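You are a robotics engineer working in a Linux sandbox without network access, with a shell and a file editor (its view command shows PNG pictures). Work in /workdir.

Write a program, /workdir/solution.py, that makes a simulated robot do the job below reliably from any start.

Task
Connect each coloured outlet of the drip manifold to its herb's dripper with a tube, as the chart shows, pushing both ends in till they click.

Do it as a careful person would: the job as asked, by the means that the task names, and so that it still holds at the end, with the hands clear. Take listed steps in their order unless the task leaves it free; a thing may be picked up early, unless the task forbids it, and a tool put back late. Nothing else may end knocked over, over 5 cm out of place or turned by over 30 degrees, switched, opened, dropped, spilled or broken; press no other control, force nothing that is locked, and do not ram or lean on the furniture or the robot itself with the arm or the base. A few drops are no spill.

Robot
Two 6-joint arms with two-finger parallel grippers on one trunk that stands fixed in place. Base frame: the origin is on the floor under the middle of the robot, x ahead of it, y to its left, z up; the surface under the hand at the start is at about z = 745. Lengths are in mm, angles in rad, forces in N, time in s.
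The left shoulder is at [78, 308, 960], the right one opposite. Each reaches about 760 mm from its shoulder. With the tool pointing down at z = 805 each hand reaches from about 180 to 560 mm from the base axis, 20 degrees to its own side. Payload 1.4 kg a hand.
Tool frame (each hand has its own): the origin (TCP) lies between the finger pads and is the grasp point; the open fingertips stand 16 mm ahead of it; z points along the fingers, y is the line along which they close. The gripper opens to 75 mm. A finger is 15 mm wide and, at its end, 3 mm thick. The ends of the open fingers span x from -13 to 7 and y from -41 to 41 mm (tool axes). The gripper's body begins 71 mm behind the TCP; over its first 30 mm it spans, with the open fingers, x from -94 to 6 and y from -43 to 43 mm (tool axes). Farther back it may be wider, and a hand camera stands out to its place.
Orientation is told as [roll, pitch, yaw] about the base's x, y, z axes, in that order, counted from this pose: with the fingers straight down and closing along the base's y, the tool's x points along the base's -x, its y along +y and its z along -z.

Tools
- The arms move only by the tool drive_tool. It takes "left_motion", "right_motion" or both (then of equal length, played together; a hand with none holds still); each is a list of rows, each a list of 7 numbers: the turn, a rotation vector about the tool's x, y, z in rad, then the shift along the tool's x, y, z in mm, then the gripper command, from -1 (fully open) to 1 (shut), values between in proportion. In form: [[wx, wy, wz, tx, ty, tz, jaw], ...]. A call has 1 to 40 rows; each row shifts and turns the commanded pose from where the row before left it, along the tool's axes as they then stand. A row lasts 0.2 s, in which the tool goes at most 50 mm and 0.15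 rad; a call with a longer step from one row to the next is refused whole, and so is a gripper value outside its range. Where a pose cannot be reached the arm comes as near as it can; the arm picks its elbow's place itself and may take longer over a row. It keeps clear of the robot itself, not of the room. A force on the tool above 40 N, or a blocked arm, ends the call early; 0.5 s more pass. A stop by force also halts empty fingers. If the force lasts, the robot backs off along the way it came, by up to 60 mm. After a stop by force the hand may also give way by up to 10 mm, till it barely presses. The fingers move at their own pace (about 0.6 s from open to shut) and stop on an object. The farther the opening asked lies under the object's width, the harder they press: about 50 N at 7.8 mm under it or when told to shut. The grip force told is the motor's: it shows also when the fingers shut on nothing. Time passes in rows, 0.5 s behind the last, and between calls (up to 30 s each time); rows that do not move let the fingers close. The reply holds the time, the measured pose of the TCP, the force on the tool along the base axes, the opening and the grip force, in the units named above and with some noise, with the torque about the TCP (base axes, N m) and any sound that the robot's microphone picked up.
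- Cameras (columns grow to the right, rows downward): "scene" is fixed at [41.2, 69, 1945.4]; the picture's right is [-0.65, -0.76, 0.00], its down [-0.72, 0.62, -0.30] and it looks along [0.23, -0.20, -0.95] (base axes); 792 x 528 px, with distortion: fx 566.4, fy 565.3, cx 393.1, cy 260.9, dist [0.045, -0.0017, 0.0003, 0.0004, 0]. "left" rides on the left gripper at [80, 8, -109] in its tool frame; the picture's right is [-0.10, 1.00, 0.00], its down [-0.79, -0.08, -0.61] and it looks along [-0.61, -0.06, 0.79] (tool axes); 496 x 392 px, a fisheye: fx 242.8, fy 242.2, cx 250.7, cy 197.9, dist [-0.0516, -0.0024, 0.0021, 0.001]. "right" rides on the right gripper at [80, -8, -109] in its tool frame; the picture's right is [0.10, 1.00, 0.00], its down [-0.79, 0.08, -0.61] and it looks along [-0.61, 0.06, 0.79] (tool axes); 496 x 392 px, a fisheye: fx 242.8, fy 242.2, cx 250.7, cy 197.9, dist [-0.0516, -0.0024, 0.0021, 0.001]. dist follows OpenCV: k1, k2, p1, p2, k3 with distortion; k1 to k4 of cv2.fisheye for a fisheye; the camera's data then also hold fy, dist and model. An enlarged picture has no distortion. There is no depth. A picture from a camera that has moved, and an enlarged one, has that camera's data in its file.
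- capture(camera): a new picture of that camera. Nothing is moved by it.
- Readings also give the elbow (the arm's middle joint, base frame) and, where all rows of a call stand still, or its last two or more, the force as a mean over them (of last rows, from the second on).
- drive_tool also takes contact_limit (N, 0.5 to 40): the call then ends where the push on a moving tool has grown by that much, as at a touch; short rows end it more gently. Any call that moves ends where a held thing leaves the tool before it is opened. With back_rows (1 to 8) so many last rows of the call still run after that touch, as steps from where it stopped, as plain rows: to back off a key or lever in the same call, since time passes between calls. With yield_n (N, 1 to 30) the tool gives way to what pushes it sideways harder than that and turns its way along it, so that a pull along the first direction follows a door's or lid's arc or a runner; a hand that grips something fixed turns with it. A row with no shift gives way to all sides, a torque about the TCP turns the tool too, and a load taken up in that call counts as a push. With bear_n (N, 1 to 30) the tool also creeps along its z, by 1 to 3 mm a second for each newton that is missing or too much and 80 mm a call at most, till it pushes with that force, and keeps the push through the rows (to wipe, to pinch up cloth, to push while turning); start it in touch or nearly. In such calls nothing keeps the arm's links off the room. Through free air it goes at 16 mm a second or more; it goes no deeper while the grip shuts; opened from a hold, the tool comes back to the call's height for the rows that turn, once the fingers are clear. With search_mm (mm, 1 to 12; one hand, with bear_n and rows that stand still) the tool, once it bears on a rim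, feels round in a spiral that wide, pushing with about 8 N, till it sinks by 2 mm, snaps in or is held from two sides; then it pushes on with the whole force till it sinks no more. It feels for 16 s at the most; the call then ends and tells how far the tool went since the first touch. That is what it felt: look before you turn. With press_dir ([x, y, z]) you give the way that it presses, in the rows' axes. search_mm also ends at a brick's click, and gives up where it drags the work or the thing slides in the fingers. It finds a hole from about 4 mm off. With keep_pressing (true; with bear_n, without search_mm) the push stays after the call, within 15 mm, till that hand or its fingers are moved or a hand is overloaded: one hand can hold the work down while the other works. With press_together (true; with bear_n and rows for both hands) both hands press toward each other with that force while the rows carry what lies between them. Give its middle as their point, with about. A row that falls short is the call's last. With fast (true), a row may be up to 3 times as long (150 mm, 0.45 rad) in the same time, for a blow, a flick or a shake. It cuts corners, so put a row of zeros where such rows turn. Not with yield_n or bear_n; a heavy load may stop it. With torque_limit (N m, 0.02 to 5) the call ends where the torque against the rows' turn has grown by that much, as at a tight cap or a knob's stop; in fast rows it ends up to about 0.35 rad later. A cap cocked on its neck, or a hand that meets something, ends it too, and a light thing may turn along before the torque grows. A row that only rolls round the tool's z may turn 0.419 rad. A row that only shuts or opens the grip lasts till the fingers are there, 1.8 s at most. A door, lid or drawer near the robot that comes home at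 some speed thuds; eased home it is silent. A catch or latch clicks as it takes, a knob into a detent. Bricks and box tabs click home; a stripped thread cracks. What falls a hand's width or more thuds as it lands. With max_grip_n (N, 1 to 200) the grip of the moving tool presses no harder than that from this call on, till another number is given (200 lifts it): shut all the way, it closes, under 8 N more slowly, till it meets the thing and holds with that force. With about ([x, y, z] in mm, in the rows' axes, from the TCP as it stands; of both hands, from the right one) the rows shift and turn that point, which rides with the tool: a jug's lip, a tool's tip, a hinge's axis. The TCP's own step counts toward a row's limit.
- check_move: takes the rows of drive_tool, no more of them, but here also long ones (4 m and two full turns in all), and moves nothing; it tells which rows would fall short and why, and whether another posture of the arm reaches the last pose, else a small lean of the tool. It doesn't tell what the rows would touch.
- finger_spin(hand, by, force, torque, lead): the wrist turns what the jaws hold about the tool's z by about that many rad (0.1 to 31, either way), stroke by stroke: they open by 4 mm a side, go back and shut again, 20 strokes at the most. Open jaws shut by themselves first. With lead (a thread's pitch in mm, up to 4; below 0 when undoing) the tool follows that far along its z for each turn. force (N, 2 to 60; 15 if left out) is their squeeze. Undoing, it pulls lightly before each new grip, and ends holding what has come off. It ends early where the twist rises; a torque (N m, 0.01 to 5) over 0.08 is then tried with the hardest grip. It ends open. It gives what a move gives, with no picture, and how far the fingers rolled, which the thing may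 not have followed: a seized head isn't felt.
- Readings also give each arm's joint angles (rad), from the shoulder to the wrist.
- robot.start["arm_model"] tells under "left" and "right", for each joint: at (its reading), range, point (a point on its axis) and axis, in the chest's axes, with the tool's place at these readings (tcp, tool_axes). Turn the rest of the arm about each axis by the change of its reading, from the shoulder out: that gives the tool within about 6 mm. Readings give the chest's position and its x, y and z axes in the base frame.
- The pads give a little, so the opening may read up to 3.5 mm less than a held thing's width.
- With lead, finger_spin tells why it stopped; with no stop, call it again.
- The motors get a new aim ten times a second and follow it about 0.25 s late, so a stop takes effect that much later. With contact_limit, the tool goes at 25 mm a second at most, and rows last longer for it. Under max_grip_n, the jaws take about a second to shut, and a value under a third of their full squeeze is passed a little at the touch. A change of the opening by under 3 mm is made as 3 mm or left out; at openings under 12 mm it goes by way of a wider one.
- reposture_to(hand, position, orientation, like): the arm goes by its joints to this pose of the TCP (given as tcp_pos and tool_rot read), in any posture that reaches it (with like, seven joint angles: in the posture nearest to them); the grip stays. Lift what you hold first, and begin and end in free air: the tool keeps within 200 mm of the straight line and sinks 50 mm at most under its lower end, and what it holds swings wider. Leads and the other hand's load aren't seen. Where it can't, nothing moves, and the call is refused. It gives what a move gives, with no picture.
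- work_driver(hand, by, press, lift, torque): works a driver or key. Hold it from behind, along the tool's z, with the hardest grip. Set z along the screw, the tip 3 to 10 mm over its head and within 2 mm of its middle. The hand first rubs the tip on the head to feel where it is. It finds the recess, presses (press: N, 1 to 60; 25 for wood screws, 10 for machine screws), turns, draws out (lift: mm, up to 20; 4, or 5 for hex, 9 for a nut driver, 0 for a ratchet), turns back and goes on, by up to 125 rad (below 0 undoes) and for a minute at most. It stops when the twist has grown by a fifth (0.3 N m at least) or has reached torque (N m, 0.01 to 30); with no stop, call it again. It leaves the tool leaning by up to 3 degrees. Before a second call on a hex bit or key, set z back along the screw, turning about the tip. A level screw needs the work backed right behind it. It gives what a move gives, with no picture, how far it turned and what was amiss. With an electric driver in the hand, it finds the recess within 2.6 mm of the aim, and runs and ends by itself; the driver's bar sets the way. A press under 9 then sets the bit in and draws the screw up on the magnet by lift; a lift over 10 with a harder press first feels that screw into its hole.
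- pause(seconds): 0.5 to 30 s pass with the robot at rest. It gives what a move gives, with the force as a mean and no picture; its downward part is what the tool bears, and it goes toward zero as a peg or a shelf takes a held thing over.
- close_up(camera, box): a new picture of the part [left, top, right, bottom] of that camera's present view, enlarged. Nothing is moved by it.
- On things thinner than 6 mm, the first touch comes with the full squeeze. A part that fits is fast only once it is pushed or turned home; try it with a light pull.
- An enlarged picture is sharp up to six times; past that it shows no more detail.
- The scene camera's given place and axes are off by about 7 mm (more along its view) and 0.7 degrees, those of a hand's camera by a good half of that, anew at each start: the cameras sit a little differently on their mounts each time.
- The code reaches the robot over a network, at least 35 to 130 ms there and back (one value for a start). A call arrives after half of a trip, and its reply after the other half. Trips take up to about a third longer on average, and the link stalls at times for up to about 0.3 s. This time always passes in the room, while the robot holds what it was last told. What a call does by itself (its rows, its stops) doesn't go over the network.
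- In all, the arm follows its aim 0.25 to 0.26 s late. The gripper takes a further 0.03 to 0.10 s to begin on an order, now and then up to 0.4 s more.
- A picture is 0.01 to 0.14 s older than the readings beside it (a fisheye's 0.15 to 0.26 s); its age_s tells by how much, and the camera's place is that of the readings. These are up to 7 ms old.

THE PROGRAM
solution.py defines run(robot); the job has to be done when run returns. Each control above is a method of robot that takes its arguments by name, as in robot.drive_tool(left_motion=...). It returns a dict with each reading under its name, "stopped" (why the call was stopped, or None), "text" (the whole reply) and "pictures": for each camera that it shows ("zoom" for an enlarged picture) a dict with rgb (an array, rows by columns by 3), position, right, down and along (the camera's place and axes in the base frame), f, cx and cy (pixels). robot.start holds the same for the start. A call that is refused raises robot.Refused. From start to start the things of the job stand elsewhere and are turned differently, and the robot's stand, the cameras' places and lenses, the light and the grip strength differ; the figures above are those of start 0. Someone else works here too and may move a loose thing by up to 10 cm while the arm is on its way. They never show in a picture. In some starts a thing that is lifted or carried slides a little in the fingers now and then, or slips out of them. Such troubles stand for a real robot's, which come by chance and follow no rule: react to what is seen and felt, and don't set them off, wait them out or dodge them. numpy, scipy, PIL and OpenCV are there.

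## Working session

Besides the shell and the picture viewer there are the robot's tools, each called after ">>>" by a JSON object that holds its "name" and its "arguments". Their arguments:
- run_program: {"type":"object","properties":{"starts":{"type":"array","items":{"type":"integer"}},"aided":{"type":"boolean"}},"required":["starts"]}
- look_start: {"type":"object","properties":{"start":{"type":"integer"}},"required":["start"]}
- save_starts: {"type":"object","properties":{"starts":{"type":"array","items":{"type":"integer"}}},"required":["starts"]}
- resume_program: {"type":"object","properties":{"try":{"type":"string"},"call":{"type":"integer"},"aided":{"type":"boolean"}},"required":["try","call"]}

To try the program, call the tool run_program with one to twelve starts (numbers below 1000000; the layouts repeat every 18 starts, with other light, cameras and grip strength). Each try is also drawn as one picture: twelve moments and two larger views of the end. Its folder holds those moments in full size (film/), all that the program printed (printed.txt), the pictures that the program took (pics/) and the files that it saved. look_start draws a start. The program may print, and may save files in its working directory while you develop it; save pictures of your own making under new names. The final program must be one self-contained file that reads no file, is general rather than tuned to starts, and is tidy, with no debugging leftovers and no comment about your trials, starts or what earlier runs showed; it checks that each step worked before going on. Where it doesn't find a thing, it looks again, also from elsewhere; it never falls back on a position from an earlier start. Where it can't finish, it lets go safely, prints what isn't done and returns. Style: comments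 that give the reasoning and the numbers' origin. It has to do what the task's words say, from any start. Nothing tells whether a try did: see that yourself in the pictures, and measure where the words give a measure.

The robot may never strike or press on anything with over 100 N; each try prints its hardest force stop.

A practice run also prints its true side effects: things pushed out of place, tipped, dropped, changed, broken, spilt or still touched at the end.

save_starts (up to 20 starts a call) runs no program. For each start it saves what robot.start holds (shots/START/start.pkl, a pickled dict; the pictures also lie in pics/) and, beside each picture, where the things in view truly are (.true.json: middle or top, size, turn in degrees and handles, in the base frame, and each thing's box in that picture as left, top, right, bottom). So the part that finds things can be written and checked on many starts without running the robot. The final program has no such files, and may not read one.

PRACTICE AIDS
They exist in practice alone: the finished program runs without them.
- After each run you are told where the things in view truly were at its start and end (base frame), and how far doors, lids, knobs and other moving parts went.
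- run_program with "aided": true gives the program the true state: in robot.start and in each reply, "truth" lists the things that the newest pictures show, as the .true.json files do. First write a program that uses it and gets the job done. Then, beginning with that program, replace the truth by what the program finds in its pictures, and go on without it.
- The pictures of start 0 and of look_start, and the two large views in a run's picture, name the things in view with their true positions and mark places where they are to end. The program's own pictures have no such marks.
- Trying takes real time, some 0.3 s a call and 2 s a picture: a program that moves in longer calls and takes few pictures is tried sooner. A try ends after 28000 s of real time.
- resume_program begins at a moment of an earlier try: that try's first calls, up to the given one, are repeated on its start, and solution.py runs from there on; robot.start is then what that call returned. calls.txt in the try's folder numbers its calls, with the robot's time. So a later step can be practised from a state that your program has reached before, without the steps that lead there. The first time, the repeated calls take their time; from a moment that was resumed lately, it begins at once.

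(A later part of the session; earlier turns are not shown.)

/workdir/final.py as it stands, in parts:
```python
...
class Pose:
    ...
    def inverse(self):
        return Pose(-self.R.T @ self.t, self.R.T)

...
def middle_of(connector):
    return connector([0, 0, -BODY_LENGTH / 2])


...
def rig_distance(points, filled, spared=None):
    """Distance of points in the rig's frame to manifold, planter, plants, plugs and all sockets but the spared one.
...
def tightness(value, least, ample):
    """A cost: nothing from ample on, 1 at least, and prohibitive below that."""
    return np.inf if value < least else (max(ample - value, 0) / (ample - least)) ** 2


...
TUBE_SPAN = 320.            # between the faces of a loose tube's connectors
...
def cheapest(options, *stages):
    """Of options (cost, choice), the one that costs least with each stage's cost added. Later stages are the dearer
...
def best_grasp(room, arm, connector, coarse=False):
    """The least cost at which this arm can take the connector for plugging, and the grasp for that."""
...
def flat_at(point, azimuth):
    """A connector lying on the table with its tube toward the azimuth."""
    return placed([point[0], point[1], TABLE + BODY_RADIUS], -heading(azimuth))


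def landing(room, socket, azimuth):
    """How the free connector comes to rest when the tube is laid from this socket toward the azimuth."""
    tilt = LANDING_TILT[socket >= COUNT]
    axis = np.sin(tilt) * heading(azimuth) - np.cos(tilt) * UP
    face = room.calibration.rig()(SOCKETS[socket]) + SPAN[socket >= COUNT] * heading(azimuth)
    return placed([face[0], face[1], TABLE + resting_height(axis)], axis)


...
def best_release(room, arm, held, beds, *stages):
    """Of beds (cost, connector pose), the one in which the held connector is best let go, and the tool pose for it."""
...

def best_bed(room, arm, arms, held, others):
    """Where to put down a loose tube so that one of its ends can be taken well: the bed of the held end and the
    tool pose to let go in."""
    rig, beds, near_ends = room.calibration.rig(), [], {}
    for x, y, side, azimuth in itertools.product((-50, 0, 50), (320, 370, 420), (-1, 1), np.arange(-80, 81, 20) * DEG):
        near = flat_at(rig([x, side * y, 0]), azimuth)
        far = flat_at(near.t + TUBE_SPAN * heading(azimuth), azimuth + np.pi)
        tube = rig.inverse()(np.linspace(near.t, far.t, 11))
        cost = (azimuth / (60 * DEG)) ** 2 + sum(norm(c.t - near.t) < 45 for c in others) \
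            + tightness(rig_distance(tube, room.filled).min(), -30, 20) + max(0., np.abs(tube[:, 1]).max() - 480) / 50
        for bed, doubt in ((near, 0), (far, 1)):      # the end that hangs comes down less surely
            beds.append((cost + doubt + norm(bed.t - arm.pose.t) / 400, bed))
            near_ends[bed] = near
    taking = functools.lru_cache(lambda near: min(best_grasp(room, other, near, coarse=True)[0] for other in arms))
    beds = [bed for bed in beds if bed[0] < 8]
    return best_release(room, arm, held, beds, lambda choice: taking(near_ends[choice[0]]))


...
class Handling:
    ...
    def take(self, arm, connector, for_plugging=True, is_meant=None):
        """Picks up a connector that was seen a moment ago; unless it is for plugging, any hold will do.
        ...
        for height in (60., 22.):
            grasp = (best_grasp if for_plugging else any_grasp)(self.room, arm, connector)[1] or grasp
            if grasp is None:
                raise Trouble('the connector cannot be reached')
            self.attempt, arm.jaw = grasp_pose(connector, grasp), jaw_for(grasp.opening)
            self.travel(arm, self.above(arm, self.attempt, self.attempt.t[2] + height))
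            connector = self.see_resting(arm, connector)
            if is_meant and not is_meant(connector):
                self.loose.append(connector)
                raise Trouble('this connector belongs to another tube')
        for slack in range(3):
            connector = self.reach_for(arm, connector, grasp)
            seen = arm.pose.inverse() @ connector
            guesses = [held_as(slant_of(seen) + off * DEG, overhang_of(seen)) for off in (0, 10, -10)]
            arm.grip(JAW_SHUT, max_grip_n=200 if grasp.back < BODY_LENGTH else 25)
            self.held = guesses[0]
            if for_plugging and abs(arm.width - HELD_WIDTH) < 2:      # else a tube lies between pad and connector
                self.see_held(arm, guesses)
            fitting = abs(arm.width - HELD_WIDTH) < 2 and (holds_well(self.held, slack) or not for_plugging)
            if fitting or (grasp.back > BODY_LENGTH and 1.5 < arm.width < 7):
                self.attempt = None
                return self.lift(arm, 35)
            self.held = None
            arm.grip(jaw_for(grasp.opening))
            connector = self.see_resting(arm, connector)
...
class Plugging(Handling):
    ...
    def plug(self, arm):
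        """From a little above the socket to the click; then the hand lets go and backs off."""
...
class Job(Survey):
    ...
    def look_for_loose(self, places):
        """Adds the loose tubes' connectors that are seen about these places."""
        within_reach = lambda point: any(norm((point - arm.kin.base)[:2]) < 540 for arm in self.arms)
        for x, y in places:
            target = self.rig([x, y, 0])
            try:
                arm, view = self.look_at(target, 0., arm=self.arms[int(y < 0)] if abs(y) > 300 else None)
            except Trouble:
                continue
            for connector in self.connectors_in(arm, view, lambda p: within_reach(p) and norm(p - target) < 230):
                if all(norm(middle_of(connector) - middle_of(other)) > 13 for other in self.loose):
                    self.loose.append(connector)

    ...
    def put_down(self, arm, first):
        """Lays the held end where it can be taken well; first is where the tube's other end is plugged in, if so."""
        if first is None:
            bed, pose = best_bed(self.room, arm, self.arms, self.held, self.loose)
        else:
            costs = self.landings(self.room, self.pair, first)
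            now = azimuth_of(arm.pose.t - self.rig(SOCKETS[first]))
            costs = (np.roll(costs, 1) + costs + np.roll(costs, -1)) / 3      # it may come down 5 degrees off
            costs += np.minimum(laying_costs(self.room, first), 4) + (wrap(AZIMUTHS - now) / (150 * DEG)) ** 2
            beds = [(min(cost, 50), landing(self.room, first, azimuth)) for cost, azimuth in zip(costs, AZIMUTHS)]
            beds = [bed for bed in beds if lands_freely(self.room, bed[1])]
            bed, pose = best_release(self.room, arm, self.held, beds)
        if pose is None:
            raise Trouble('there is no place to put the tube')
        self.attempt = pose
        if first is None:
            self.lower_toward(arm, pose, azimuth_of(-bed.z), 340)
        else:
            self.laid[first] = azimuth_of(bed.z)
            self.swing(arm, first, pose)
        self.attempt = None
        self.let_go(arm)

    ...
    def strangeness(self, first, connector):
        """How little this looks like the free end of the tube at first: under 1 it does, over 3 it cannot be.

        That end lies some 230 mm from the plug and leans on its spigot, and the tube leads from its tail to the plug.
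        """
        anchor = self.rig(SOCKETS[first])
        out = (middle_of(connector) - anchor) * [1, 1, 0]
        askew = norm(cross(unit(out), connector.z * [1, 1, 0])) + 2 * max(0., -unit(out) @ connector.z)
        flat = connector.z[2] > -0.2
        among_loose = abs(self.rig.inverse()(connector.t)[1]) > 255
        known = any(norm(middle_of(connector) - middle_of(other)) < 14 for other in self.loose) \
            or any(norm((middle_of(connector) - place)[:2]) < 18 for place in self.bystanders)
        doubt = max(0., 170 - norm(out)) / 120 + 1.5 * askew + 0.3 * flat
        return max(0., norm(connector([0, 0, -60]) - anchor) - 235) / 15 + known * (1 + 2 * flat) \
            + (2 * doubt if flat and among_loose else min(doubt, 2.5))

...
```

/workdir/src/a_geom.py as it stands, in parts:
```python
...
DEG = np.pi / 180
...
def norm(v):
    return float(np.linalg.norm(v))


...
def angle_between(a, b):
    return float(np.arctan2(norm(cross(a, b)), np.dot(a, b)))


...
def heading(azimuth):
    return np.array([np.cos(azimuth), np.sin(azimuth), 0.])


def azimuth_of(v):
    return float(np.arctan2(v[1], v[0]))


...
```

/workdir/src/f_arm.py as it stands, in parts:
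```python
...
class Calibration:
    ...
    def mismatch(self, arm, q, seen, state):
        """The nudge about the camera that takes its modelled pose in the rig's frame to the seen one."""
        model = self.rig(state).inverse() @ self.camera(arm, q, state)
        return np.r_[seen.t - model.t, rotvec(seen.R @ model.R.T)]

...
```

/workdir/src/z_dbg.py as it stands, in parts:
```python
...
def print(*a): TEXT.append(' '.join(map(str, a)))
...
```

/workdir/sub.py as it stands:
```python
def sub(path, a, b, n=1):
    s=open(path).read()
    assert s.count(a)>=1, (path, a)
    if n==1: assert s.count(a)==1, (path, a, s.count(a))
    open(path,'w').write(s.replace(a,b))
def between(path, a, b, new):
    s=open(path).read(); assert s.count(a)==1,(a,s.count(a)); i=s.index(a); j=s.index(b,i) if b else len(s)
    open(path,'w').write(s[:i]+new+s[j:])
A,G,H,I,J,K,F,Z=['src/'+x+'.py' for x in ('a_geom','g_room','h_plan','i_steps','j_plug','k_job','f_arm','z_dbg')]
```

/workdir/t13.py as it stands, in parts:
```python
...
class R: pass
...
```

```bash
cd /workdir; cat src/e_conn.py; cat src/g_room.py
```

```text
# ---------------------------------------------------------------- tube connectors

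# A connector's own frame has its origin in the middle of the teal body's front face and z along the spigot. Its sizes
# were measured in enlarged pictures.
BODY_RADIUS, BODY_STRAIGHT, BODY_LENGTH, TAIL_RADIUS = 6.85, 22.7, 30.7, 4.1
NECK_RADIUS, SPIGOT_RADIUS, SPIGOT_LENGTH, TIP_RADIUS, TUBE_RADIUS = 1.75, 2.15, 10., 1.3, 2.5
TIP, TAIL = np.array([[0, 0, SPIGOT_LENGTH], [0, 0, -BODY_LENGTH]])


def tealness(rgb):
    """0 to 1. Green and blue are about equal and red is well under them; leaves and the outlets fail one or both."""
    r, g, b = rgb[..., 0], rgb[..., 1], rgb[..., 2]
    return np.clip(((np.minimum(g, b) - r - 0.7 * np.abs(g - b)) / (np.maximum(g, b) + 12) - 0.06) / 0.22, 0, 1)


def coolness(rgb):
    """0 to 1, for teal that mirrors warm surroundings too: a hue from 140 to 205 degrees with some saturation."""
    r, g, b = rgb[..., 0], rgb[..., 1], rgb[..., 2]
    lead = np.minimum(1.3 * (b - r) - 0.3 * (g - r), 2. * (g - r) - (b - r))
    return np.clip((np.minimum(2 * lead, np.maximum(g, b) - r) / (np.maximum(g, b) + 12) - 0.03) / 0.14, 0, 1)


def teal_inside(inner, outer):
    """Gate for the body's edge. Its rim may be just greener than the table, and nearly black between the fingers."""
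    green = lambda rgb: (rgb[..., 1] - rgb[..., 0]) / (rgb.max(-1) + 12)
    greener = np.clip((green(inner) - green(outer) - 0.05) / 0.15, 0, 1) * (green(inner) > -0.02)
    shaded = dark_inside(inner, outer) * np.clip((70 - inner.max(-1)) / 25, 0, 1)
    return np.max([np.clip(coolness(inner) / 0.6, 0, 1), 0.8 * greener, 0.8 * shaded], 0) * (1 - 0.9 * tealness(outer))


def dark_inside(inner, outer):
    return np.clip((outer.max(-1) / (inner.max(-1) + 8) - 1.1) / 0.4, 0, 1)


def spigot_inside(inner, outer):
    """Gate for the spigot's edge. It is dark grey, but in full light still lighter than the soil."""
    grey = (np.ptp(inner, axis=-1) < 0.2 * inner.max(-1)) & (inner.max(-1) < 130)
    return np.maximum(dark_inside(inner, outer), 0.7 * grey * (outer.max(-1) < 130))


def rubber_outside(inner, outer):
    """Gate for where the tube or the spigot joins the body; both are darker than it and have no colour."""
    duller = np.clip((tealness(inner) - tealness(outer)) / 0.4, 0, 1)
    return np.maximum(duller, dark_inside(outer, inner) * (1 - tealness(outer)))


def is_faceted(back):
    """The body's middle is a prism, a little wider than its round ends and of varying width."""
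    return (back > 3.2) & (back < 19.8)


def silhouette(eye, face, axis):
    """Points on the outline of the teal body with their outward normals; face and axis may be stacks of guesses.

    Also gives how far behind the face each point lies.
    """
    face, axis = face[..., None, :], axis[..., None, :]
    ray = unit(face - 12 * axis - eye)
    side = unit(np.cross(ray, axis))
    ahead = np.cross(side, ray)
    slant = (ahead * axis).sum(-1, keepdims=True)
    taper = np.arctan2(BODY_RADIUS - TAIL_RADIUS, BODY_LENGTH - BODY_STRAIGHT)
    cone = np.arccos(np.clip(-np.sin(taper) / slant, -1, 1))
    squash = np.sqrt(np.maximum(1 - slant ** 2, 0.02))
    arc = lambda round_ring: np.arctan2(np.sin(round_ring) * squash, np.cos(round_ring))
    tail = np.arctan2(np.sin(cone), np.cos(cone) * squash)
    along = lambda values: np.reshape(values, (-1, 1)) + 0 * slant
    share = np.linspace(0.15, 0.85, 4)
    parts = [(arc(along(np.linspace(5, 80, 8) * DEG)), along(np.zeros(8))),
             (along(np.full(10, np.pi / 2)), along(np.linspace(1, BODY_STRAIGHT - 1, 10))),
             (cone + 0 * along(share), along(BODY_STRAIGHT + share * (BODY_LENGTH - BODY_STRAIGHT))),
             (arc(tail + (np.pi - tail) * along([0.1, 0.25])), along([BODY_LENGTH] * 2))]
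    angle, back = (np.concatenate(x + x, -2) for x in zip(*parts))
    angle = angle * np.repeat([1., -1.], angle.shape[-2] // 2)[:, None]
    normals = np.cos(angle) * ahead + np.sin(angle) * side
    radius = np.interp(back, [BODY_STRAIGHT, BODY_LENGTH], [BODY_RADIUS, TAIL_RADIUS]) + 0.35 * is_faceted(back)
    radial = unit(normals - (normals * axis).sum(-1, keepdims=True) * axis)
    return face - back * axis + radius * radial, normals, back[..., 0]


def connector_outline(hidden=None, with_tip=True):
    def outline(view, pose):
        points, normals, back = silhouette(view.position, pose.t, pose.z)
        ray = unit(pose.t - view.position)
        mirrors = (back == 0) & (-0.4 < ray @ pose.z < 0)      # at a grazing view the face has the surroundings' colour
        weights = np.where(is_faceted(back), 0.3, np.where(mirrors, 0.5, 1.))
        if hidden:
            weights = weights * ~hidden(view, points + normals)
        side = unit(cross(ray, pose.z))
        ahead = cross(side, ray)
        clear = BODY_RADIUS * max(0., ray @ pose.z) / (ahead @ pose.z) + 1      # the body hides the spigot's root
        along = np.r_[np.tile([5.5, 6.5, 7.5], 2), [SPIGOT_LENGTH] * 3]
        out = np.array([side] * 3 + [-side] * 3 + [ahead] * 3)
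        end = TIP_RADIUS * unit(ahead - (ahead @ pose.z) * pose.z) + np.outer([-0.4, 0, 0.4], side)
        spigot = pose.t + along[:, None] * pose.z + np.vstack([SPIGOT_RADIUS * out[:6], end])
        spigot_weights = 1. * (along > clear) * (with_tip | (along < SPIGOT_LENGTH))
        front = unit((ray @ pose.z) * pose.z - ray)
        near = lambda angles: np.outer(np.sin(angles), side) + np.outer(np.cos(angles), front)
        rim, joint = near(np.linspace(-55, 55, 8) * DEG), near(np.array([-22, 0, 22]) * DEG)
        faces_us, tail_shows = ray @ pose.z < 0, (pose(TAIL) - view.position) @ pose.z > 0
        tail_radius = TUBE_RADIUS if tail_shows else TAIL_RADIUS
        joints = np.vstack([pose(TAIL) + tail_radius * joint, pose.t + NECK_RADIUS * joint])
        joint_weights = 2 * np.repeat([1., faces_us], 3)
        return [(points, np.cross(ray, normals), weights * ~mirrors, teal_inside),
                (points, np.cross(ray, normals), weights * mirrors, None),
                (spigot, np.cross(ray, out), spigot_weights, spigot_inside),
                (pose.t + BODY_RADIUS * rim, np.cross(pose.z, rim), np.full(8, 0.6 * faces_us), None),
                (joints, np.cross(ray, np.repeat([-ahead, ahead], 3, 0)), joint_weights, rubber_outside)]
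    return outline


def turned_rightly(view, connector):
    """From -1 to 1. Tipped toward the camera or away, the outline is the same; but only then does the dark spigot
    cover a part of the teal."""
    toward = unit(view.position - connector.t) @ connector.z
    point = connector([0, 0, 0.5 * BODY_RADIUS * abs(toward) / np.sqrt(1.001 - toward ** 2)])
    return float(np.clip(toward / 0.3, -1, 1) * (1 - 2 * tealness(view.sample(view.project(point)))))


def tip_fits(view, connector):
    """From 0 to 1: the dark spigot ends where it should. Its length tells the tilt better than the body does."""
    ray = unit(connector.t - view.position)
    ahead = unit(connector.z - (connector.z @ ray) * ray)
    return float(dark_inside(*view.sample(view.project(connector(TIP) + np.outer([-1., 2.], ahead)))))


def teal_match(view, teal, face, axis, margin, hidden=None):
    """For stacks of guesses: how teal the picture is just inside the outline and not just outside (at best 1)."""
    points, normals, _ = silhouette(view.position, face, axis)
    inner, outer = (view.sample(view.project(points + out * normals), teal) for out in (-margin, margin))
    weight = ~hidden(view, points + normals) if hidden else np.ones(inner.shape)
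    return ((inner - outer) * weight).sum(-1) / np.maximum(weight.sum(-1), 20)


def placed(face, axis):
    return Pose(face, turn_onto(-UP, axis) @ np.diag([-1., 1., -1.]))


def middle_of(connector):
    return connector([0, 0, -BODY_LENGTH / 2])


def tilt_of(connector):
    return angle_between(connector.z, -UP)


def resting_height(axis):
    """Height of the front face's middle over the table for a connector that leans on its spigot or lies flat."""
    down = np.clip(-axis[..., 2], 0, 1)
    level = np.sqrt(1 - down ** 2)
    return np.maximum(BODY_RADIUS * level, SPIGOT_LENGTH * down + TIP_RADIUS * level)


def tube_behind(view, face, axis):
    """How much darker the picture is where the tube should leave than beyond the spigot's tip (-1 to 1)."""
    side = unit(np.cross(face - view.position, axis))

    def darkest(distances):
        line = face[..., None, :] + distances[:, None] * axis[..., None, :]
        strip = [view.sample(view.project(line + k * side[..., None, :])).max(-1) for k in (-2, 0, 2)]
        return np.min(strip, 0).mean(-1)

    behind, beyond = darkest(np.linspace(-52, -38, 4)), darkest(np.linspace(15, 24, 4))
    return (beyond - behind) / (beyond + behind + 10)


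def teal_spots(view):
    """Pixels in the middle of teal patches about as big as a connector near the table; larger patches are split."""
    _, labels, stats, _ = cv2.connectedComponentsWithStats((tealness(view.soft) > 0.3).astype(np.uint8))
    spots = []
    for k in np.flatnonzero(stats[1:, cv2.CC_STAT_AREA] >= 6) + 1:
        pixels = np.argwhere(labels == k)[:, ::-1].astype(float)
        point = view.on_level(pixels.mean(0), TABLE + 10)[0]
        if not (0 < point[0] < 900 and abs(point[1]) < 900):
            continue
        size = len(pixels) / view.pixels_per_mm(point) ** 2 / (2 * BODY_RADIUS * BODY_LENGTH)
        if 0.15 < size < 6:
            spots.append(pixels.mean(0))
        if 1.4 < size < 6:
            for direction in np.linalg.svd(pixels - pixels.mean(0), full_matrices=False)[2]:
                half = (pixels - pixels.mean(0)) @ direction > 0
                spots += [pixels[half].mean(0), pixels[~half].mean(0)]
    return spots


def directions(tilts, step):
    return np.array([np.sin(t) * heading(a) - np.cos(t) * UP for t in tilts for a in np.arange(0, 360, step) * DEG])


def cover_of(view, faces, axes, hidden=None):
    """For stacks of guesses: how well each explains the teal and the dark tube behind it (at best about 1)."""
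    scale = view.pixels_per_mm(faces[0])
    teal = cv2.GaussianBlur(np.maximum(tealness(view.soft), 0.7 * coolness(view.soft)), (0, 0), max(0.5, 0.8 * scale))
    return teal_match(view, teal, faces, axes, max(2., 1.3 / scale), hidden) + 0.3 * tube_behind(view, faces, axes)


def best_cover(view, middles, axes):
    faces = middles + 0.47 * BODY_LENGTH * axes
    merit = cover_of(view, faces, axes)
    best = merit.argmax()
    return placed(faces[best], axes[best]), float(merit[best])


def overlap(view, a, b):
    """The share of the smaller of two connectors' outlines that lies within the other's."""
    hulls = [cv2.convexHull(view.project(silhouette(view.position, c.t, c.z)[0]).astype(np.float32)) for c in (a, b)]
    return cv2.intersectConvexConvex(*hulls)[0] / (min(map(cv2.contourArea, hulls)) + 1e-6)


def connector_on_table(view, spot, tilts=range(20, 91, 10)):
    """The connector at a teal patch, given that it lies on the table or leans on it with its spigot."""
    axes = directions(np.array(tilts) * DEG, 10)
    heights = TABLE + resting_height(axes) - 0.47 * BODY_LENGTH * axes[:, 2]
    return best_cover(view, view.on_level(np.tile(spot, (len(axes), 1)), heights[:, None]), axes)


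def connectors_aloft(view, spot):
    """Guesses at several distances for a connector that rests on something else or hangs on its tube."""
    axes = directions(np.arange(0, 136, 15) * DEG, 15)
    lowest = view.on_level(spot, TABLE + 10)[0]
    guesses = [best_cover(view, np.tile(lowest + share * (view.position - lowest), (len(axes), 1)), axes)
               for share in np.arange(0, 0.6, 0.1)]
    return [guess for guess, _ in sorted(guesses, key=lambda guess: -guess[1])[:3]]


def is_on_table(connector):
    return abs(connector.t[2] - TABLE - resting_height(connector.z)) < 6 and connector.z[2] < 0.2


def lowered(view, connector):
    """From afar, its size tells a connector's distance to some percent only; near the table, that tells it better."""
    excess, ray = connector.t[2] - TABLE - resting_height(connector.z), connector.t - view.position
    return Pose(connector.t - ray * excess / ray[2], connector.R) if excess < 12 else connector


def refine_resting(view, connector, hidden, aloft=False):
    """Edge fit of a connector outside the hand. A picture tells its distance poorly, so on the table the height of
    its resting point is kept near: the tip's if it leans on that, else the middle's."""
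    leaning = connector.z[2] < -0.15
    pivot = connector(TIP) if leaning else middle_of(connector)
    level = unit(cross(UP, connector.z))
    firmness = spread([8, 8, 1.5], 20)
    firmness[3:, 3:] += np.outer(level, level) / ((15 if leaning else 4) * DEG) ** 2
    reaches = np.maximum(np.array([4., 3., 2., 1.2, 0.7, 0.5]) * view.pixels_per_mm(pivot), 1.5)
    firmness = spread(20, 25) if aloft else firmness
    return fit_edges([view], connector_outline(hidden), connector, pivot, firmness, reaches)[:2]


def fits_in(view, hidden, guesses=()):
    """Edge fits, each with its merit, of these guesses and of all teal patches in an enlarged picture."""
    def fit(guess, aloft):
        found, quality = refine_resting(view, guess, hidden, aloft)
        cover = cover_of(view, found.t[None], found.z[None], hidden)[0]
        likely = 0.05 * (tilt_of(found) > 80 * DEG) - 0.1 * aloft
        spigot = 0.1 * turned_rightly(view, found) + 0.15 * (tip_fits(view, found) - 1)
        return found, (quality + cover) / 2 + likely + spigot

    fits = [fit(guess, not is_on_table(guess)) for guess in guesses]
    for spot in teal_spots(view):
        fits += [fit(connector_on_table(view, spot, tilts)[0], False) for tilts in ([90], [50, 60, 70], [20, 30, 40])]
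        if max(merit for _, merit in fits[-3:]) < 0.6:
            fits += [fit(guess, True) for guess in connectors_aloft(view, spot)]
    return fits


def distinct(view, fits, known=()):
    """The best of these fits that cover neither one another nor the known connectors."""
    found = []
    for connector, _ in sorted(fits, key=lambda fit: -fit[1]):
        if all(overlap(view, connector, other) < 0.4 for other in [*known, *found]):
            found.append(connector)
    return found


PINCH = np.array([-1., 0., 8.])      # middle of the pads' hold in tool axes: a lightly held connector turns about it
OVERHANG = 16.5                      # from there to the connector's face, so that the face clears the fingertips


def held_as(slant, overhang=OVERHANG):
    """A held connector in tool axes; slant is the angle from the tool's z to the spigot, toward the camera."""
    axis = np.array([np.sin(slant), 0, np.cos(slant)])
    return placed(PINCH + overhang * axis, axis)


def slant_of(held):
    return float(np.arctan2(held.z[0], held.z[2]))


def overhang_of(held):
    return float((held.t - PINCH) @ held.z)


def offset_of(held):
    """How far the connector's axis passes by the middle of the pads, on the side of the fingertips."""
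    return float((held.t - PINCH) @ cross(held.z, EY))


def is_overlaid(view, connector):
    """Whether a tube runs all along the side of the body that faces the camera."""
    side = unit(cross(connector.t - view.position, connector.z))
    ring = [np.sin(a) * side + np.cos(a) * cross(side, -connector.z) for a in np.linspace(-55, 55, 9) * DEG]
    skin = connector(np.outer(np.linspace(2, 17, 6), -UP))[:, None] + BODY_RADIUS * np.array(ring)
    return (coolness(view.sample(view.project(skin))) < 0.25).sum(1).min() >= 2


def search_held(view, tool, hidden):
    """For each range of slants, the way of sitting between the pads in which the connector covers the teal best."""
    grid = np.meshgrid(np.arange(0, 130, 6) * DEG, np.arange(6, 25, 2.), [-3, 0, 3])
    slant, overhang, aside = (x.ravel() for x in grid)
    axes = np.c_[np.sin(slant), 0 * slant, np.cos(slant)]
    faces = PINCH + overhang[:, None] * axes + aside[:, None] * np.cross(EY, axes)
    teal = cv2.GaussianBlur(coolness(view.soft), (0, 0), 0.8 * view.pixels_per_mm(tool.t))
    merit = teal_match(view, teal, tool(faces), axes @ tool.R.T, 1.5, hidden)
    best = [(merit - (np.abs(slant / DEG - middle) > 10)).argmax() for middle in range(10, 120, 18)]
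    return [placed(faces[i], axes[i]) for i in best]


def fit_held(view, tool, guesses, hidden, with_tip):
    """Edge fit of the connector between the pads, from several guesses. Returns it in tool axes, with its fit."""
    axes = np.kron(np.eye(2), tool.R)
    firmness = axes @ spread([2.5, 1., 2.5], [1.5, 12, 1.5]) @ axes.T      # the pads leave it free in their plane only
    outline, scale = connector_outline(hidden, with_tip), view.pixels_per_mm(tool.t)

    def fit(guess, *reaches):
        found, quality, _ = fit_edges([view], outline, tool @ guess, tool(PINCH), firmness,
                                      np.array([*reaches, 0.8, 0.5, 0.35]) * scale)
        merit = quality + 0.1 * turned_rightly(view, found) + 0.15 * with_tip * (tip_fits(view, found) - 1)
        surprise = min(angle_between(found.z, tool.R @ guess.z) for guess in guesses) / 4
        return merit - surprise, quality, tool.inverse() @ found

    best_of = lambda *fits: max(fits, key=lambda fit: fit[0])
    best = best_of(*(fit(guess, 2.5, 1.5) for guess in guesses))
    if best[1] < 0.6:
        best = best_of(best, *(fit(guess, 2.5, 1.5) for guess in search_held(view, tool, hidden)))
    if best[0] < 0.8:      # the face's two rims lie close together, and the fit may have caught the wrong one
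        best = best_of(best, *(fit(best[2].nudged(np.r_[shift * best[2].z, turn * DEG * EY], PINCH), 1.2)
                               for turn in (0, -9, 9) for shift in (0, -2, 2)))
    return best[2], best[1]


# ---------------------------------------------------------------- what the hand has to keep clear of

@functools.lru_cache
def hand_shape(opening):
    """Balls (centre in tool axes, radius) that outline the hand, so close that no socket fits between them.

    The fingers' outline was measured in pictures; the body's size is the data sheet's.
    """
    back = lambda z: np.interp(z, [-53, 16], [-94, -8])
    outline = [(x, z) for z in np.linspace(16, -53, 6) for x in np.linspace(back(z), 7, 2 - int(back(z) / 16))[1:]] \
        + [(back(z), z) for z in np.linspace(16, -53, 14)]
    fingers = [[x, side * (opening / 2 + finger_thickness(z)), z, 0] for side in (-1, 1) for x, z in outline]
    body = [[x, y, z, 0] for x in np.linspace(-94, 6, 7) for y in np.linspace(-43, 43, 6) for z in (-71, -101)
            if z == -71 or abs(y) == 43 or x in (-94, 6)]
    camera = [[20, 0, -108, 8], [40, 0, -108, 8], [60, 0, -110, 8], [86, 0, -122, 20]]
    wrist = [[-44, 0, -125, 35], [*WRIST, 40]]
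    balls = np.array(fingers + body + camera + wrist, float)
    return balls[:, :3], balls[:, 3]


SIGHT_LINE = np.linspace([80, 0, -109], [8, 0, 28], 6)      # from the camera to a held connector's tip


def outside(*excess):
    """Distance to a box or cylinder from how far a point exceeds it in each of its directions; negative inside."""
    excess = np.array(np.broadcast_arrays(*excess))
    return np.linalg.norm(np.maximum(excess, 0), axis=0) + np.minimum(excess.max(0), 0)


def between(value, low, high):
    return np.maximum(low - value, value - high)


def body_distance(points):
    """Distance to the robot's base plate and the arms' columns, sized by where check_move stops the hand."""
    x, y, z = points.T
    plate = outside(x - 163, np.abs(y) - 441, between(z, 809, 859))
    from_axis = np.hypot(x - 60, np.abs(y) - 300)
    foot, column = outside(from_axis - 110, between(z, 830, 868)), outside(from_axis - 64, between(z, 830, 985))
    return np.min([plate, foot, column], 0)


def rig_distance(points, filled, spared=None):
    """Distance of points in the rig's frame to manifold, planter, plants, plugs and all sockets but the spared one.

    The sizes were measured in pictures; the plants count as one box.
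    """
    x, y, z = points.T
    pipe = outside(np.hypot(x, z - 24) - np.where(np.abs(y) > 193, 17.5, 14.5), between(y, -232, 262))
    feet = outside(np.abs(x) - 31, between(np.abs(y), 193, 215), z - 8)
    walls = np.maximum(between(x, 72, 232), np.abs(y) - 275)
    planter = np.minimum(outside(walls, z - 70), outside(between(walls, -10, 0), z - 80))
    plants = outside(between(x, 162, 232), np.abs(y) - 255, z - 148)
    apart = np.hypot(x - SOCKETS[:, :1], y - SOCKETS[:, 1:2])
    sockets = outside(apart - 12.3, z - SOCKETS[:, 2:])[np.arange(len(SOCKETS)) != spared]
    plugs = outside(apart - BODY_RADIUS, z - SOCKETS[:, 2:] - BODY_LENGTH)[sorted(filled)]
    return np.min([pipe, feet, planter, plants, *sockets, *plugs], 0)


def chart_distance(points):
    """Distance of points in the chart's frame to its board and the stand behind that."""
    before = (points - DOTS[0]) @ cross(CHART_DOWN, CHART_RIGHT)
    return outside(before, between(points[:, 1], -300, 130), points[:, 2] - 275)


def arch_distance(points, pair):
    """Distance of points in the rig's frame to where the arch between two plugs may be, or the room under it.

    The tube leaves both plugs straight up, but the arch may lean to either side, mostly by less than 25 degrees.
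    """
    a, b = SOCKETS[list(pair)] + UP * BODY_LENGTH
    span, along = norm((b - a)[:2]), unit((b - a) * [1, 1, 0])
    s = np.linspace(0, 1, 20)
    blend, rise = s * s * (3 - 2 * s), 215 - 0.55 * norm(b - a)
    x, z = (points - a) @ along, points[:, 2]
    height = np.interp(x, span * blend, a[2] + (b[2] - a[2]) * blend + 3 * s * (1 - s) * rise)
    sway = np.tan(25 * DEG) * np.clip(z - np.interp(x, [0, span], [a[2], b[2]]), 0, 0.75 * rise)
    return outside(np.abs((points - a) @ cross(UP, along)) - sway, between(x, 0, span), z - height)


def chord_distance(points, pairs):
    """Level distance of points in the rig's frame to the nearest line between the sockets of one of the pairs."""
    lines = [np.linspace(*SOCKETS[list(pair), :2], 12) for pair in pairs] or [np.full((1, 2), 1e4)]
    return np.linalg.norm(np.atleast_2d(points)[:, None, :2] - np.vstack(lines), axis=2).min(1)


def tightness(value, least, ample):
    """A cost: nothing from ample on, 1 at least, and prohibitive below that."""
    return np.inf if value < least else (max(ample - value, 0) / (ample - least)) ** 2


class Room:
    """What stands on the table, and what it costs an arm to take a pose among it."""

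    def __init__(self, calibration):
        self.calibration = calibration
        self.chart = None       # its pose in the rig's frame
        self.tubes = {}         # for each pair of the chart, the sockets in which its tube is plugged so far
        self.failures = []      # tool poses in which something has just gone wrong

    @property
    def filled(self):
        return set().union(*self.tubes.values())

    @property
    def arches(self):
        return [ends for ends in self.tubes.values() if len(ends) == 2]

    def is_joined(self, pair):
        return self.tubes[pair] == set(pair)

    def with_tube(self, pair, *ends):
        """The room as it will be with the pair's tube plugged in at these sockets."""
        room = copy.copy(self)
        room.tubes = {**self.tubes, pair: set(ends)}
        return room

    def empty(self, socket):
        for ends in self.tubes.values():
            ends.discard(socket)

    def free_sockets(self):
        return sorted(set(range(len(SOCKETS))) - self.filled)

    def posture_cost(self, arm, q):
        """Nearness of these joint readings to the joints' limits and to the robot's body, which it avoids as if the
        fingers were wide open."""
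        cost = tightness(arm.kin.margin(q), 0.02, 0.2) if q is not None else np.inf
        if cost < np.inf:
            centres, radii = hand_shape(75.)
            tcp, R, joints, _ = arm.kin.chain(q)
            clear = body_distance(np.vstack([centres @ R.T + tcp, joints[3]])) - np.r_[radii, 40]
            cost += tightness(clear.min(), 2, 16)
        return cost

    def arch_cost(self, placement, opening):
        """The fingers may push an arch aside. But the camera's stalk would hook it, and it may hide the socket."""
        centres, radii = hand_shape(opening)
        points = placement(np.vstack([centres, SIGHT_LINE]))
        clear = np.min([arch_distance(points, pair) for pair in self.arches], 0) - np.r_[radii, [0] * len(SIGHT_LINE)]
        among, in_sight = np.split(np.clip((15 - clear) / 25, 0, 1), [len(centres)])
        camera = centres[:, 0] > 10
        return 3 * among[~camera].mean() + 5 * among[camera].max() ** 2 + 1.5 * in_sight.mean()

    def cost(self, arm, pose, opening, socket=None, spare=0.):
        """At a socket the fingertips' place is known best, so there they may come nearer to things than the rest."""
        cost = self.posture_cost(arm, arm.joints_for(pose))
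        if cost < np.inf:
            centres, radii = hand_shape(opening)
            placement = self.calibration.rig().inverse() @ pose
            points = placement(centres)
            clear = rig_distance(points, self.filled, socket) + (1 if socket is None else 5) * (centres[:, 2] > 0)
            if self.chart:
                clear = np.minimum(clear, chart_distance(self.chart.inverse()(points)) - 15)
            cost += 2 * tightness((clear - radii).min() - spare, 3, 14)
            cost += tightness((points[:, 2] - radii)[centres[:, 2] < -20].min(), 6, 24)
            cost += self.arch_cost(placement, opening) if self.arches and cost < np.inf else 0
            for other in self.failures:
                cost += 1.5 * (norm(pose.t - other.t) < 40) * np.exp(-(norm(rotvec(pose.R.T @ other.R)) / 0.45) ** 2)
        return cost
```

```bash
cd /workdir; cp -r src old/src_052; cat > ed3.py <<'EOF'
from sub import *
between(H, 'def best_bed(', None, '') if False else None
s = open(H).read()
s = s[:s.index('def best_bed(')] + '''def best_bed(room, arm, takers, held, others):
    """Where to put down a loose tube so that one of the takers (cost, arm) can take an end of it well: the bed of the
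    held end and the tool pose to let go in.

    Its place is beside the rig. Along the front it is in the way, but there it can be passed to the other arm.
    """
    rig, beds, near_ends = room.calibration.rig(), [], {}
    sites = [((azimuth / (60 * DEG)) ** 2, x, side * y, azimuth) for x, y, side, azimuth
             in itertools.product((-50, 0, 50), (320, 370, 420), (-1, 1), np.arange(-80, 81, 20) * DEG)]
    sites += [(5., -65, side * y, azimuth_of(-side * rig.R[:, 1])) for y in range(20, 341, 40) for side in (-1, 1)]
    for cost, x, y, azimuth in sites:
        near = flat_at(rig([x, y, 0]), azimuth)
        far = flat_at(near.t + TUBE_SPAN * heading(azimuth), azimuth + np.pi)
        tube = rig.inverse()(np.linspace(near.t, far.t, 11))
        cost += sum(norm(c.t - near.t) < 45 for c in others) + max(0., np.abs(tube[:, 1]).max() - 480) / 50 \\
            + tightness(rig_distance(tube, room.filled).min(), -30, 20)
        for bed, doubt in ((near, 0), (far, 1)):      # the end that hangs comes down less surely
            beds.append((cost + doubt + norm(bed.t - arm.pose.t) / 400, bed))
            near_ends[bed] = near
    taking = functools.lru_cache(
        lambda near: cheapest(takers, lambda taker: best_grasp(room, taker, near, coarse=True)[0])[0])
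    beds = [bed for bed in beds if bed[0] < 9]
    return best_release(room, arm, held, beds, lambda choice: taking(near_ends[choice[0]]))
'''
open(H, 'w').write(s)
sub(H, '''def landing(room, socket, azimuth):''', '''def mismatch(a, b):
    """Under 1 if two connectors lie like the ends of one loose tube: nearly its span apart, and tail toward tail."""
    line = b.t - a.t
    bend = max(angle_between(-a.z, line), angle_between(b.z, line))
    return max(abs(norm(line) - (TUBE_SPAN - 15)) / 35, bend / (40 * DEG))


def landing(room, socket, azimuth):''')
sub(K, '''        """Adds the loose tubes' connectors that are seen about these places."""''',
 '''        """Adds the loose tubes that are seen about these places, each by the end that is easier to take."""''')
sub(K, '''                    self.loose.append(connector)
        print('loose',''', '''                    self.loose.append(connector)
        print('seen', [(*self.rig.inverse()(c.t).round().astype(int).tolist(), round(azimuth_of(-c.z) / DEG)) for c in self.loose])  #dbg
        effort = lambda c: (min(best_grasp(self.room, arm, c)[0] for arm in self.arms), norm(c.t))
        unmatched = set(self.loose)
        for ends in sorted(itertools.combinations(self.loose, 2), key=lambda ends: mismatch(*ends)):
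            if mismatch(*ends) < 1 and unmatched.issuperset(ends):
                unmatched -= set(ends)
                self.loose.remove(max(ends, key=effort))
        print('loose',''')
sub(K, '''            bed, pose = best_bed(self.room, arm, self.arms, self.held, self.loose)''',
'''            takers = list(zip(np.minimum(self.prospects[self.pair], 30), self.arms))
            bed, pose = best_bed(self.room, arm, takers, self.held, self.loose)''')
sub(K, '''        known = any(norm(middle_of(connector) - middle_of(other)) < 14 for other in self.loose) \\
            or any(norm((middle_of(connector) - place)[:2]) < 18 for place in self.bystanders)''',
'''        known = any(norm(middle_of(connector) - middle_of(other)) < 14 for other in self.loose) \\
            or any(norm((middle_of(connector) - place)[:2]) < 18 for place in self.bystanders) \\
            or any(flat and mismatch(connector, other) < 1 for other in self.loose)''')
sub(K, '''        That end lies some 230 mm from the plug and leans on its spigot, and the tube leads from its tail to the plug.
''', '''        That end lies some 230 mm from the plug and leans on its spigot, and the tube leads from its tail to the plug.
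        It is neither where a loose tube's connector was seen, nor where such a tube's other end has to be.
''')
EOF
python ed3.py; cat dev.py; cat t13.py | head -40; cat res.py; cat mk.sh; sed -n 1,30p src/a_geom.py; grep -n "class Pose" -A25 src/a_geom.py; ls runs | tail -15; ls runs/052_start116 runs/052_start116/pics | head -20
```

```text
import sys,glob,json,pickle,time,os
for _f in sorted(glob.glob('/workdir/src/[a-y]_*.py')): exec(compile(open(_f).read(),_f,'exec'))
np.set_printoptions(precision=2, suppress=True, linewidth=170)
from mont import mont
def start(s): return pickle.load(open(f'/workdir/shots/{s}/start.pkl','rb'))
def rundir(r):
    if r=='last': return sorted(glob.glob('/workdir/runs/*'))[-1]
    r=str(r); a,_,b=r.partition(':'); return sorted(glob.glob(f'/workdir/runs/{int(a):03d}_start{b or chr(42)}'))[0]
def loadpic(f):
    c=json.load(open(f[:-4]+'.json'))
    for k in ('position','right','down','along','dist'):
        if k in c: c[k]=np.array(c[k],float)
    c['rgb']=np.array(Image.open(f).convert('RGB')); return c
def pic(r,n,cam=''): return loadpic(glob.glob(f'{rundir(r)}/pics/{n:03d}_{cam}*.png')[0])
def truth(s):
    C={}
    for f in glob.glob(f'/workdir/shots/{s}/pics/*.true.json'):
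        for t in json.load(open(f))['things']:
            if t['name']=='tube connector': C[tuple(t['centre'])]=t['yaw']
    return C
def log(r): return pickle.load(open(rundir(r)+'/log.pkl','rb'))
def rpy2R(r): return Rotation.from_euler('xyz', r).as_matrix() @ np.diag([-1.,1,-1])
def draw(v, things, s=2):
    im = cv2.resize(v.rgb, None, fx=s, fy=s, interpolation=cv2.INTER_CUBIC)
    for X, col in things:
        for u in v.project(X).reshape(-1,2):
            if np.all(np.abs(u)<3000): cv2.circle(im, (int(round((u[0] + .5) * s * 4 - 2)), int(round((u[1] + .5) * s * 4 - 2))), 4, col, -1, cv2.LINE_AA, 2)
    return im
def mkview(d):
    v=View.__new__(View); v.__dict__=dict(d); v.rgb=cv2.imdecode(d['rgb'],1); v.soft=cv2.GaussianBlur(v.rgb.astype(np.float32),(0,0),0.7); return v
def notes(r,want=None,raw=False):
    out=[]
    for tag,n,d,k in pickle.load(open(rundir(r)+'/notes.pkl','rb')):
        if want and not want((tag,n)): continue
        v=d if raw else mkview(d)
        out.append((tag,n,v,{a:(Pose(*b) if isinstance(b,tuple) and len(b)==2 and np.shape(b[1])==(3,3) else b) for a,b in k.items()}))
    return out
def show_note(nt,s=1):
    tag,n,v,k=nt; th=[]
    if k.get('conn') is not None: th+=[(g[0][g[2]>0],(255,0,255)) for g in connector_outline()(v,k['conn'])]+[(k['conn']([[0,0,10]]),(255,255,0))]
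    for c in k.get('conns',[]): th+=[(g[0][g[2]>0],(255,0,255)) for g in connector_outline()(v,Pose(*c))]
    if k.get('rig') is not None: X=rig_outline(range(14))(v,k['rig'])[0][0]; th.append((X[v.shows(X)],(0,255,0)))
    if k.get('tool') is not None: th.append((k['tool']([[5,sg*k.get('w',13)/2,z] for sg in(-1,1) for z in(16,8,0)]),(255,128,0)))
    im=draw(v,th,s); cv2.putText(im,f'{n} {tag}',(4,22),0,0.8,(255,255,0),2); return im
exec(open('/workdir/dev.py').read())
from multiprocessing import Pool
class R: pass
RIG=[(284,-194),(284,-154),(338,-2),(328,-200),(328,-196),(268,-190),(379,48),(280,-248),(328,2),(282,-128),(326,0),(230,-104),(330,4),(329,98),(230,-172),(334,-10),(282,-142),(274,-154)]
M=[1,0,4,2,3,6,5]
ORDER=list(map(int,sys.argv[1]))
def one(s):
    r=R(); r.start=start(s); arms=[Arm(r,h) for h in HANDS]; cal=Calibration(Pose([*RIG[s],745])); room=Room(cal); room.tubes={(o,7+d):set() for o,d in enumerate(M)}; t=time.time()
    for a in arms: a.calibration=cal
    out=f'{s} {RIG[s]}'; tot=[]
    d=lambda a:f'{wrap(a)/DEG:.0f}'
    for o in ORDER:
        pair=(o,7+M[o]); firsts=list(pair)+[k for k in room.free_sockets() if k in (7,8,12,13) and k not in pair]
        ST={f:starting_stands(room,f,landing_costs(room,arms,pair,f)) for f in firsts}
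        PV={a:best_pivoting(room,a,loose_stations(room,a),76*DEG,PUSH_SLANT) for a in arms}
        P={(a,f):best_plugging(room,a,with_laying_reach(room,a,ST[f])) for a in arms for f in firsts}
        a,f=min(P,key=lambda k:P[k][0]+PV[k[0]][0]); (c,st,sl),(cp,sp,lean)=P[a,f],PV[a]; tot.append(c+cp)
        if st is None or sp is None: out+=f'\n   {o}: none'
        else:
            r2=room.with_tube(pair,f); L=st.azimuth+0.35*wrap(st.yaw-st.azimuth); e=landing(room,f,L); on=onward_costs(room,arms,pair,f)
            a2=min(arms,key=lambda a:min(best_grasp(r2,a,e)[0],7)+on[a][0]); sec=on[a2][1]; c2,s2,sl2=best_plugging(r2,a2,tethered_stands(r2,f,sec)); c3,s3,_=best_pivoting(r2,a2,tethered_stations(r2,f),GRASP_SLANT,PUSH_SLANT)
            out+=f'\n   {o}: {c+cp:.1f} {a.hand[0]} piv {sp.socket} [{cp:.1f}] plug {f} y{d(st.yaw)} a{d(st.azimuth)} s{d(sl)} [{best_plugging(room,a,[(0,st)])[0]:.1f}] -> {a2.hand[0]} g{best_grasp(r2,a2,e)[0]:.1f}'
            if s2 and s3: out+=f' piv {s3.socket} [{c3:.1f}] plug {sec} y{d(s2.yaw)} s{d(sl2)} [{c2:.1f}]'
            if f not in pair:
                c4,a4,s4,sl4=best_shift(room,arms,pair,sec,f); out+=f' SHIFT {a4.hand[0]} y{d(s4.yaw)} s{d(sl4)} [{c4:.1f}]'
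            out+='  | '+' '.join(f'{a.hand[0]}:'+','.join(f'{f}={min(P[a,f][0]+PV[a][0],99):.0f}' for f in firsts if P[a,f][0]<16) for a in arms)
        room=room.with_tube(pair,*pair)
    return out+f'  t={time.time()-t:.0f}' if os.environ.get('V') else f'{s} '+' '.join(f'{x:4.1f}' for x in tot)+f' = {sum(tot):.1f}'
with Pool(2) as P:
    for o in P.map(one,list(map(int,sys.argv[2:])),1): print(o)
# python res.py RUN:START CALL body.py  -> solution.py that resumes with the job's state as J
exec(open('/workdir/dev.py').read()); exec(open('/workdir/src/z_dbg.py').read())
import base64, zlib, copy
r,N,body=sys.argv[1],int(sys.argv[2]),sys.argv[3]
cache=f'/workdir/v/snap_{r}_{N}.pkl'
if os.path.exists(cache): st,S=pickle.load(open(cache,'rb'))
else:
    L=log(r); st=L[0][2]
    if os.path.exists(rundir(r)+'/snaps.pkl'):
        S=pickle.loads(pickle.load(open(rundir(r)+'/snaps.pkl','rb'))[N])
        if not st: st=start(int(rundir(r).split('start')[1].split('_')[0]))
    else:
        class R: pass
        rb=R(); rb.start=st; rb.n=N; J=Job(rb); NT={n:(t,v,k) for t,n,v,k in notes(r,lambda x:x[1]<=N and x[0] in('survey','zone','rig','both'),raw=True)}
        first=[v for v in NT.values() if v[2].get('rig')][0][2]['rig']; J.room=Room(Calibration(Pose([*first.t[:2],TABLE]))); lags={a:[] for a in J.arms}
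        for a in J.arms: a.calibration=J.room.calibration
        for n in range(1,N+1):
            name,k,rep=L[n]
            for a in J.arms:
                if a.hand+'_motion' in k:
                    J.working=a; a.take_readings(rep)
                    for row in k[a.hand+'_motion']: a.aim=a.aim@Pose(row[3:6],rot(np.array(row[:3]))); a.jaw=row[6]
                    sh=re.search(r'short by ([\d.]+) mm', rep['text'])
                    if rep['stopped'] or (sh and float(sh[1])>0): a.aim=a.read
                    elif sh: a.aim=Pose(a.aim.t,a.read.R)
                    elif norm(a.force)<2.5: lags[a].append(a.kin.joints(a.aim.t,a.aim.R)-a.q)
            if n in NT and NT[n][2].get('rig'):
                t,d,kk=NT[n]; a=J.working
                if t=='both': J.held=kk['tool'].inverse()@kk['conn']; continue
                v=mkview(d); f=locate_rig(v,kk['rig'],2,0.5,None)
                if f: J.room.calibration.learn(a,f[0].inverse()@Pose(v.position,v.axes),f[2])
        for a in J.arms: a.droop=np.median(lags[a][-14:],0); a.clicks=a.pops=0
        rb.box=[k['box'] for name,k,_ in L if name=='close_up' and k['camera']=='scene'][0]
        S=snap(J)
    st={k:v for k,v in st.items() if k!='truth'}; st['pictures']={k:dict(p,rgb=p['rgb'].shape) for k,p in st['pictures'].items()}
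    pickle.dump((st,S),open(cache,'wb'))
blob=base64.b85encode(zlib.compress(pickle.dumps((st,S)))).decode()
src=''.join(open(f).read() for f in sorted(glob.glob('/workdir/src/[a-z]_*.py')))
open('/workdir/solution.py','w').write(src+f'''
MAX_TROUBLES=8
def run(robot):
    import base64, zlib
    robot=Spy(robot); J=restore(robot,*pickle.loads(zlib.decompress(base64.b85decode({blob!r}))))
    try: body(J,J.working,robot)
    except Enough: pass
    finally: save_log()
'''+open(body).read())
cd /workdir; cat src/[a-y]_*.py src/z_dbg.py exp.py > solution.py; python -m py_compile solution.py
"""Connects each coloured outlet of the drip manifold to its herb's dripper, as the chart shows.

1. The fixed camera finds the rig (manifold and planter) and reads the chart. Each hand then looks at the rig in
   several postures, which calibrates its arm, and reads the outlets' colours and the herbs' labels.
2. A tube's connectors lie flat but go in upright, and the hand cannot lean that far. So a held connector is pivoted
   between the pads against the side of a free socket, set into its hole by sight, and pushed till it clicks.
3. The first end is brought in so that the free end comes to lie where a hand can take it; that end goes in likewise.
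   Where the free end would land out of reach, the first end borrows an outer dripper and is moved over afterwards.
4. At the end the hands look whether all plugs are still in, and return to their sides.

Each pose is chosen as the cheapest of many. A cost of 1 stands for a noticeable risk of having to try again, and
terms like (deviation / tolerance) ** 2 are scaled to that. Lengths are in mm, forces in N and angles in rad.
"""
import contextlib
import copy
import functools
import itertools
import re
from collections import namedtuple

import cv2
import numpy as np
from scipy.optimize import linear_sum_assignment
from scipy.spatial.transform import Rotation

EX, EY, UP = np.eye(3)
DEG = np.pi / 180
HANDS = ('left', 'right')


048_start109
048_start110
048_start111
049_start111
050_start111
051_start112
051_start113
052_start114
052_start115
052_start116
052_start117
052_start118
052_start119
052_start120
052_start121
runs/052_start116:
calls.txt
film
film.png
pics
printed.txt
solution.py

runs/052_start116/pics:
000_left.json
000_left.png
000_right.json
000_right.png
000_scene.json
000_scene.png
004_scene.json
004_scene.png
007_left.json
007_left.png
009_left.json
```

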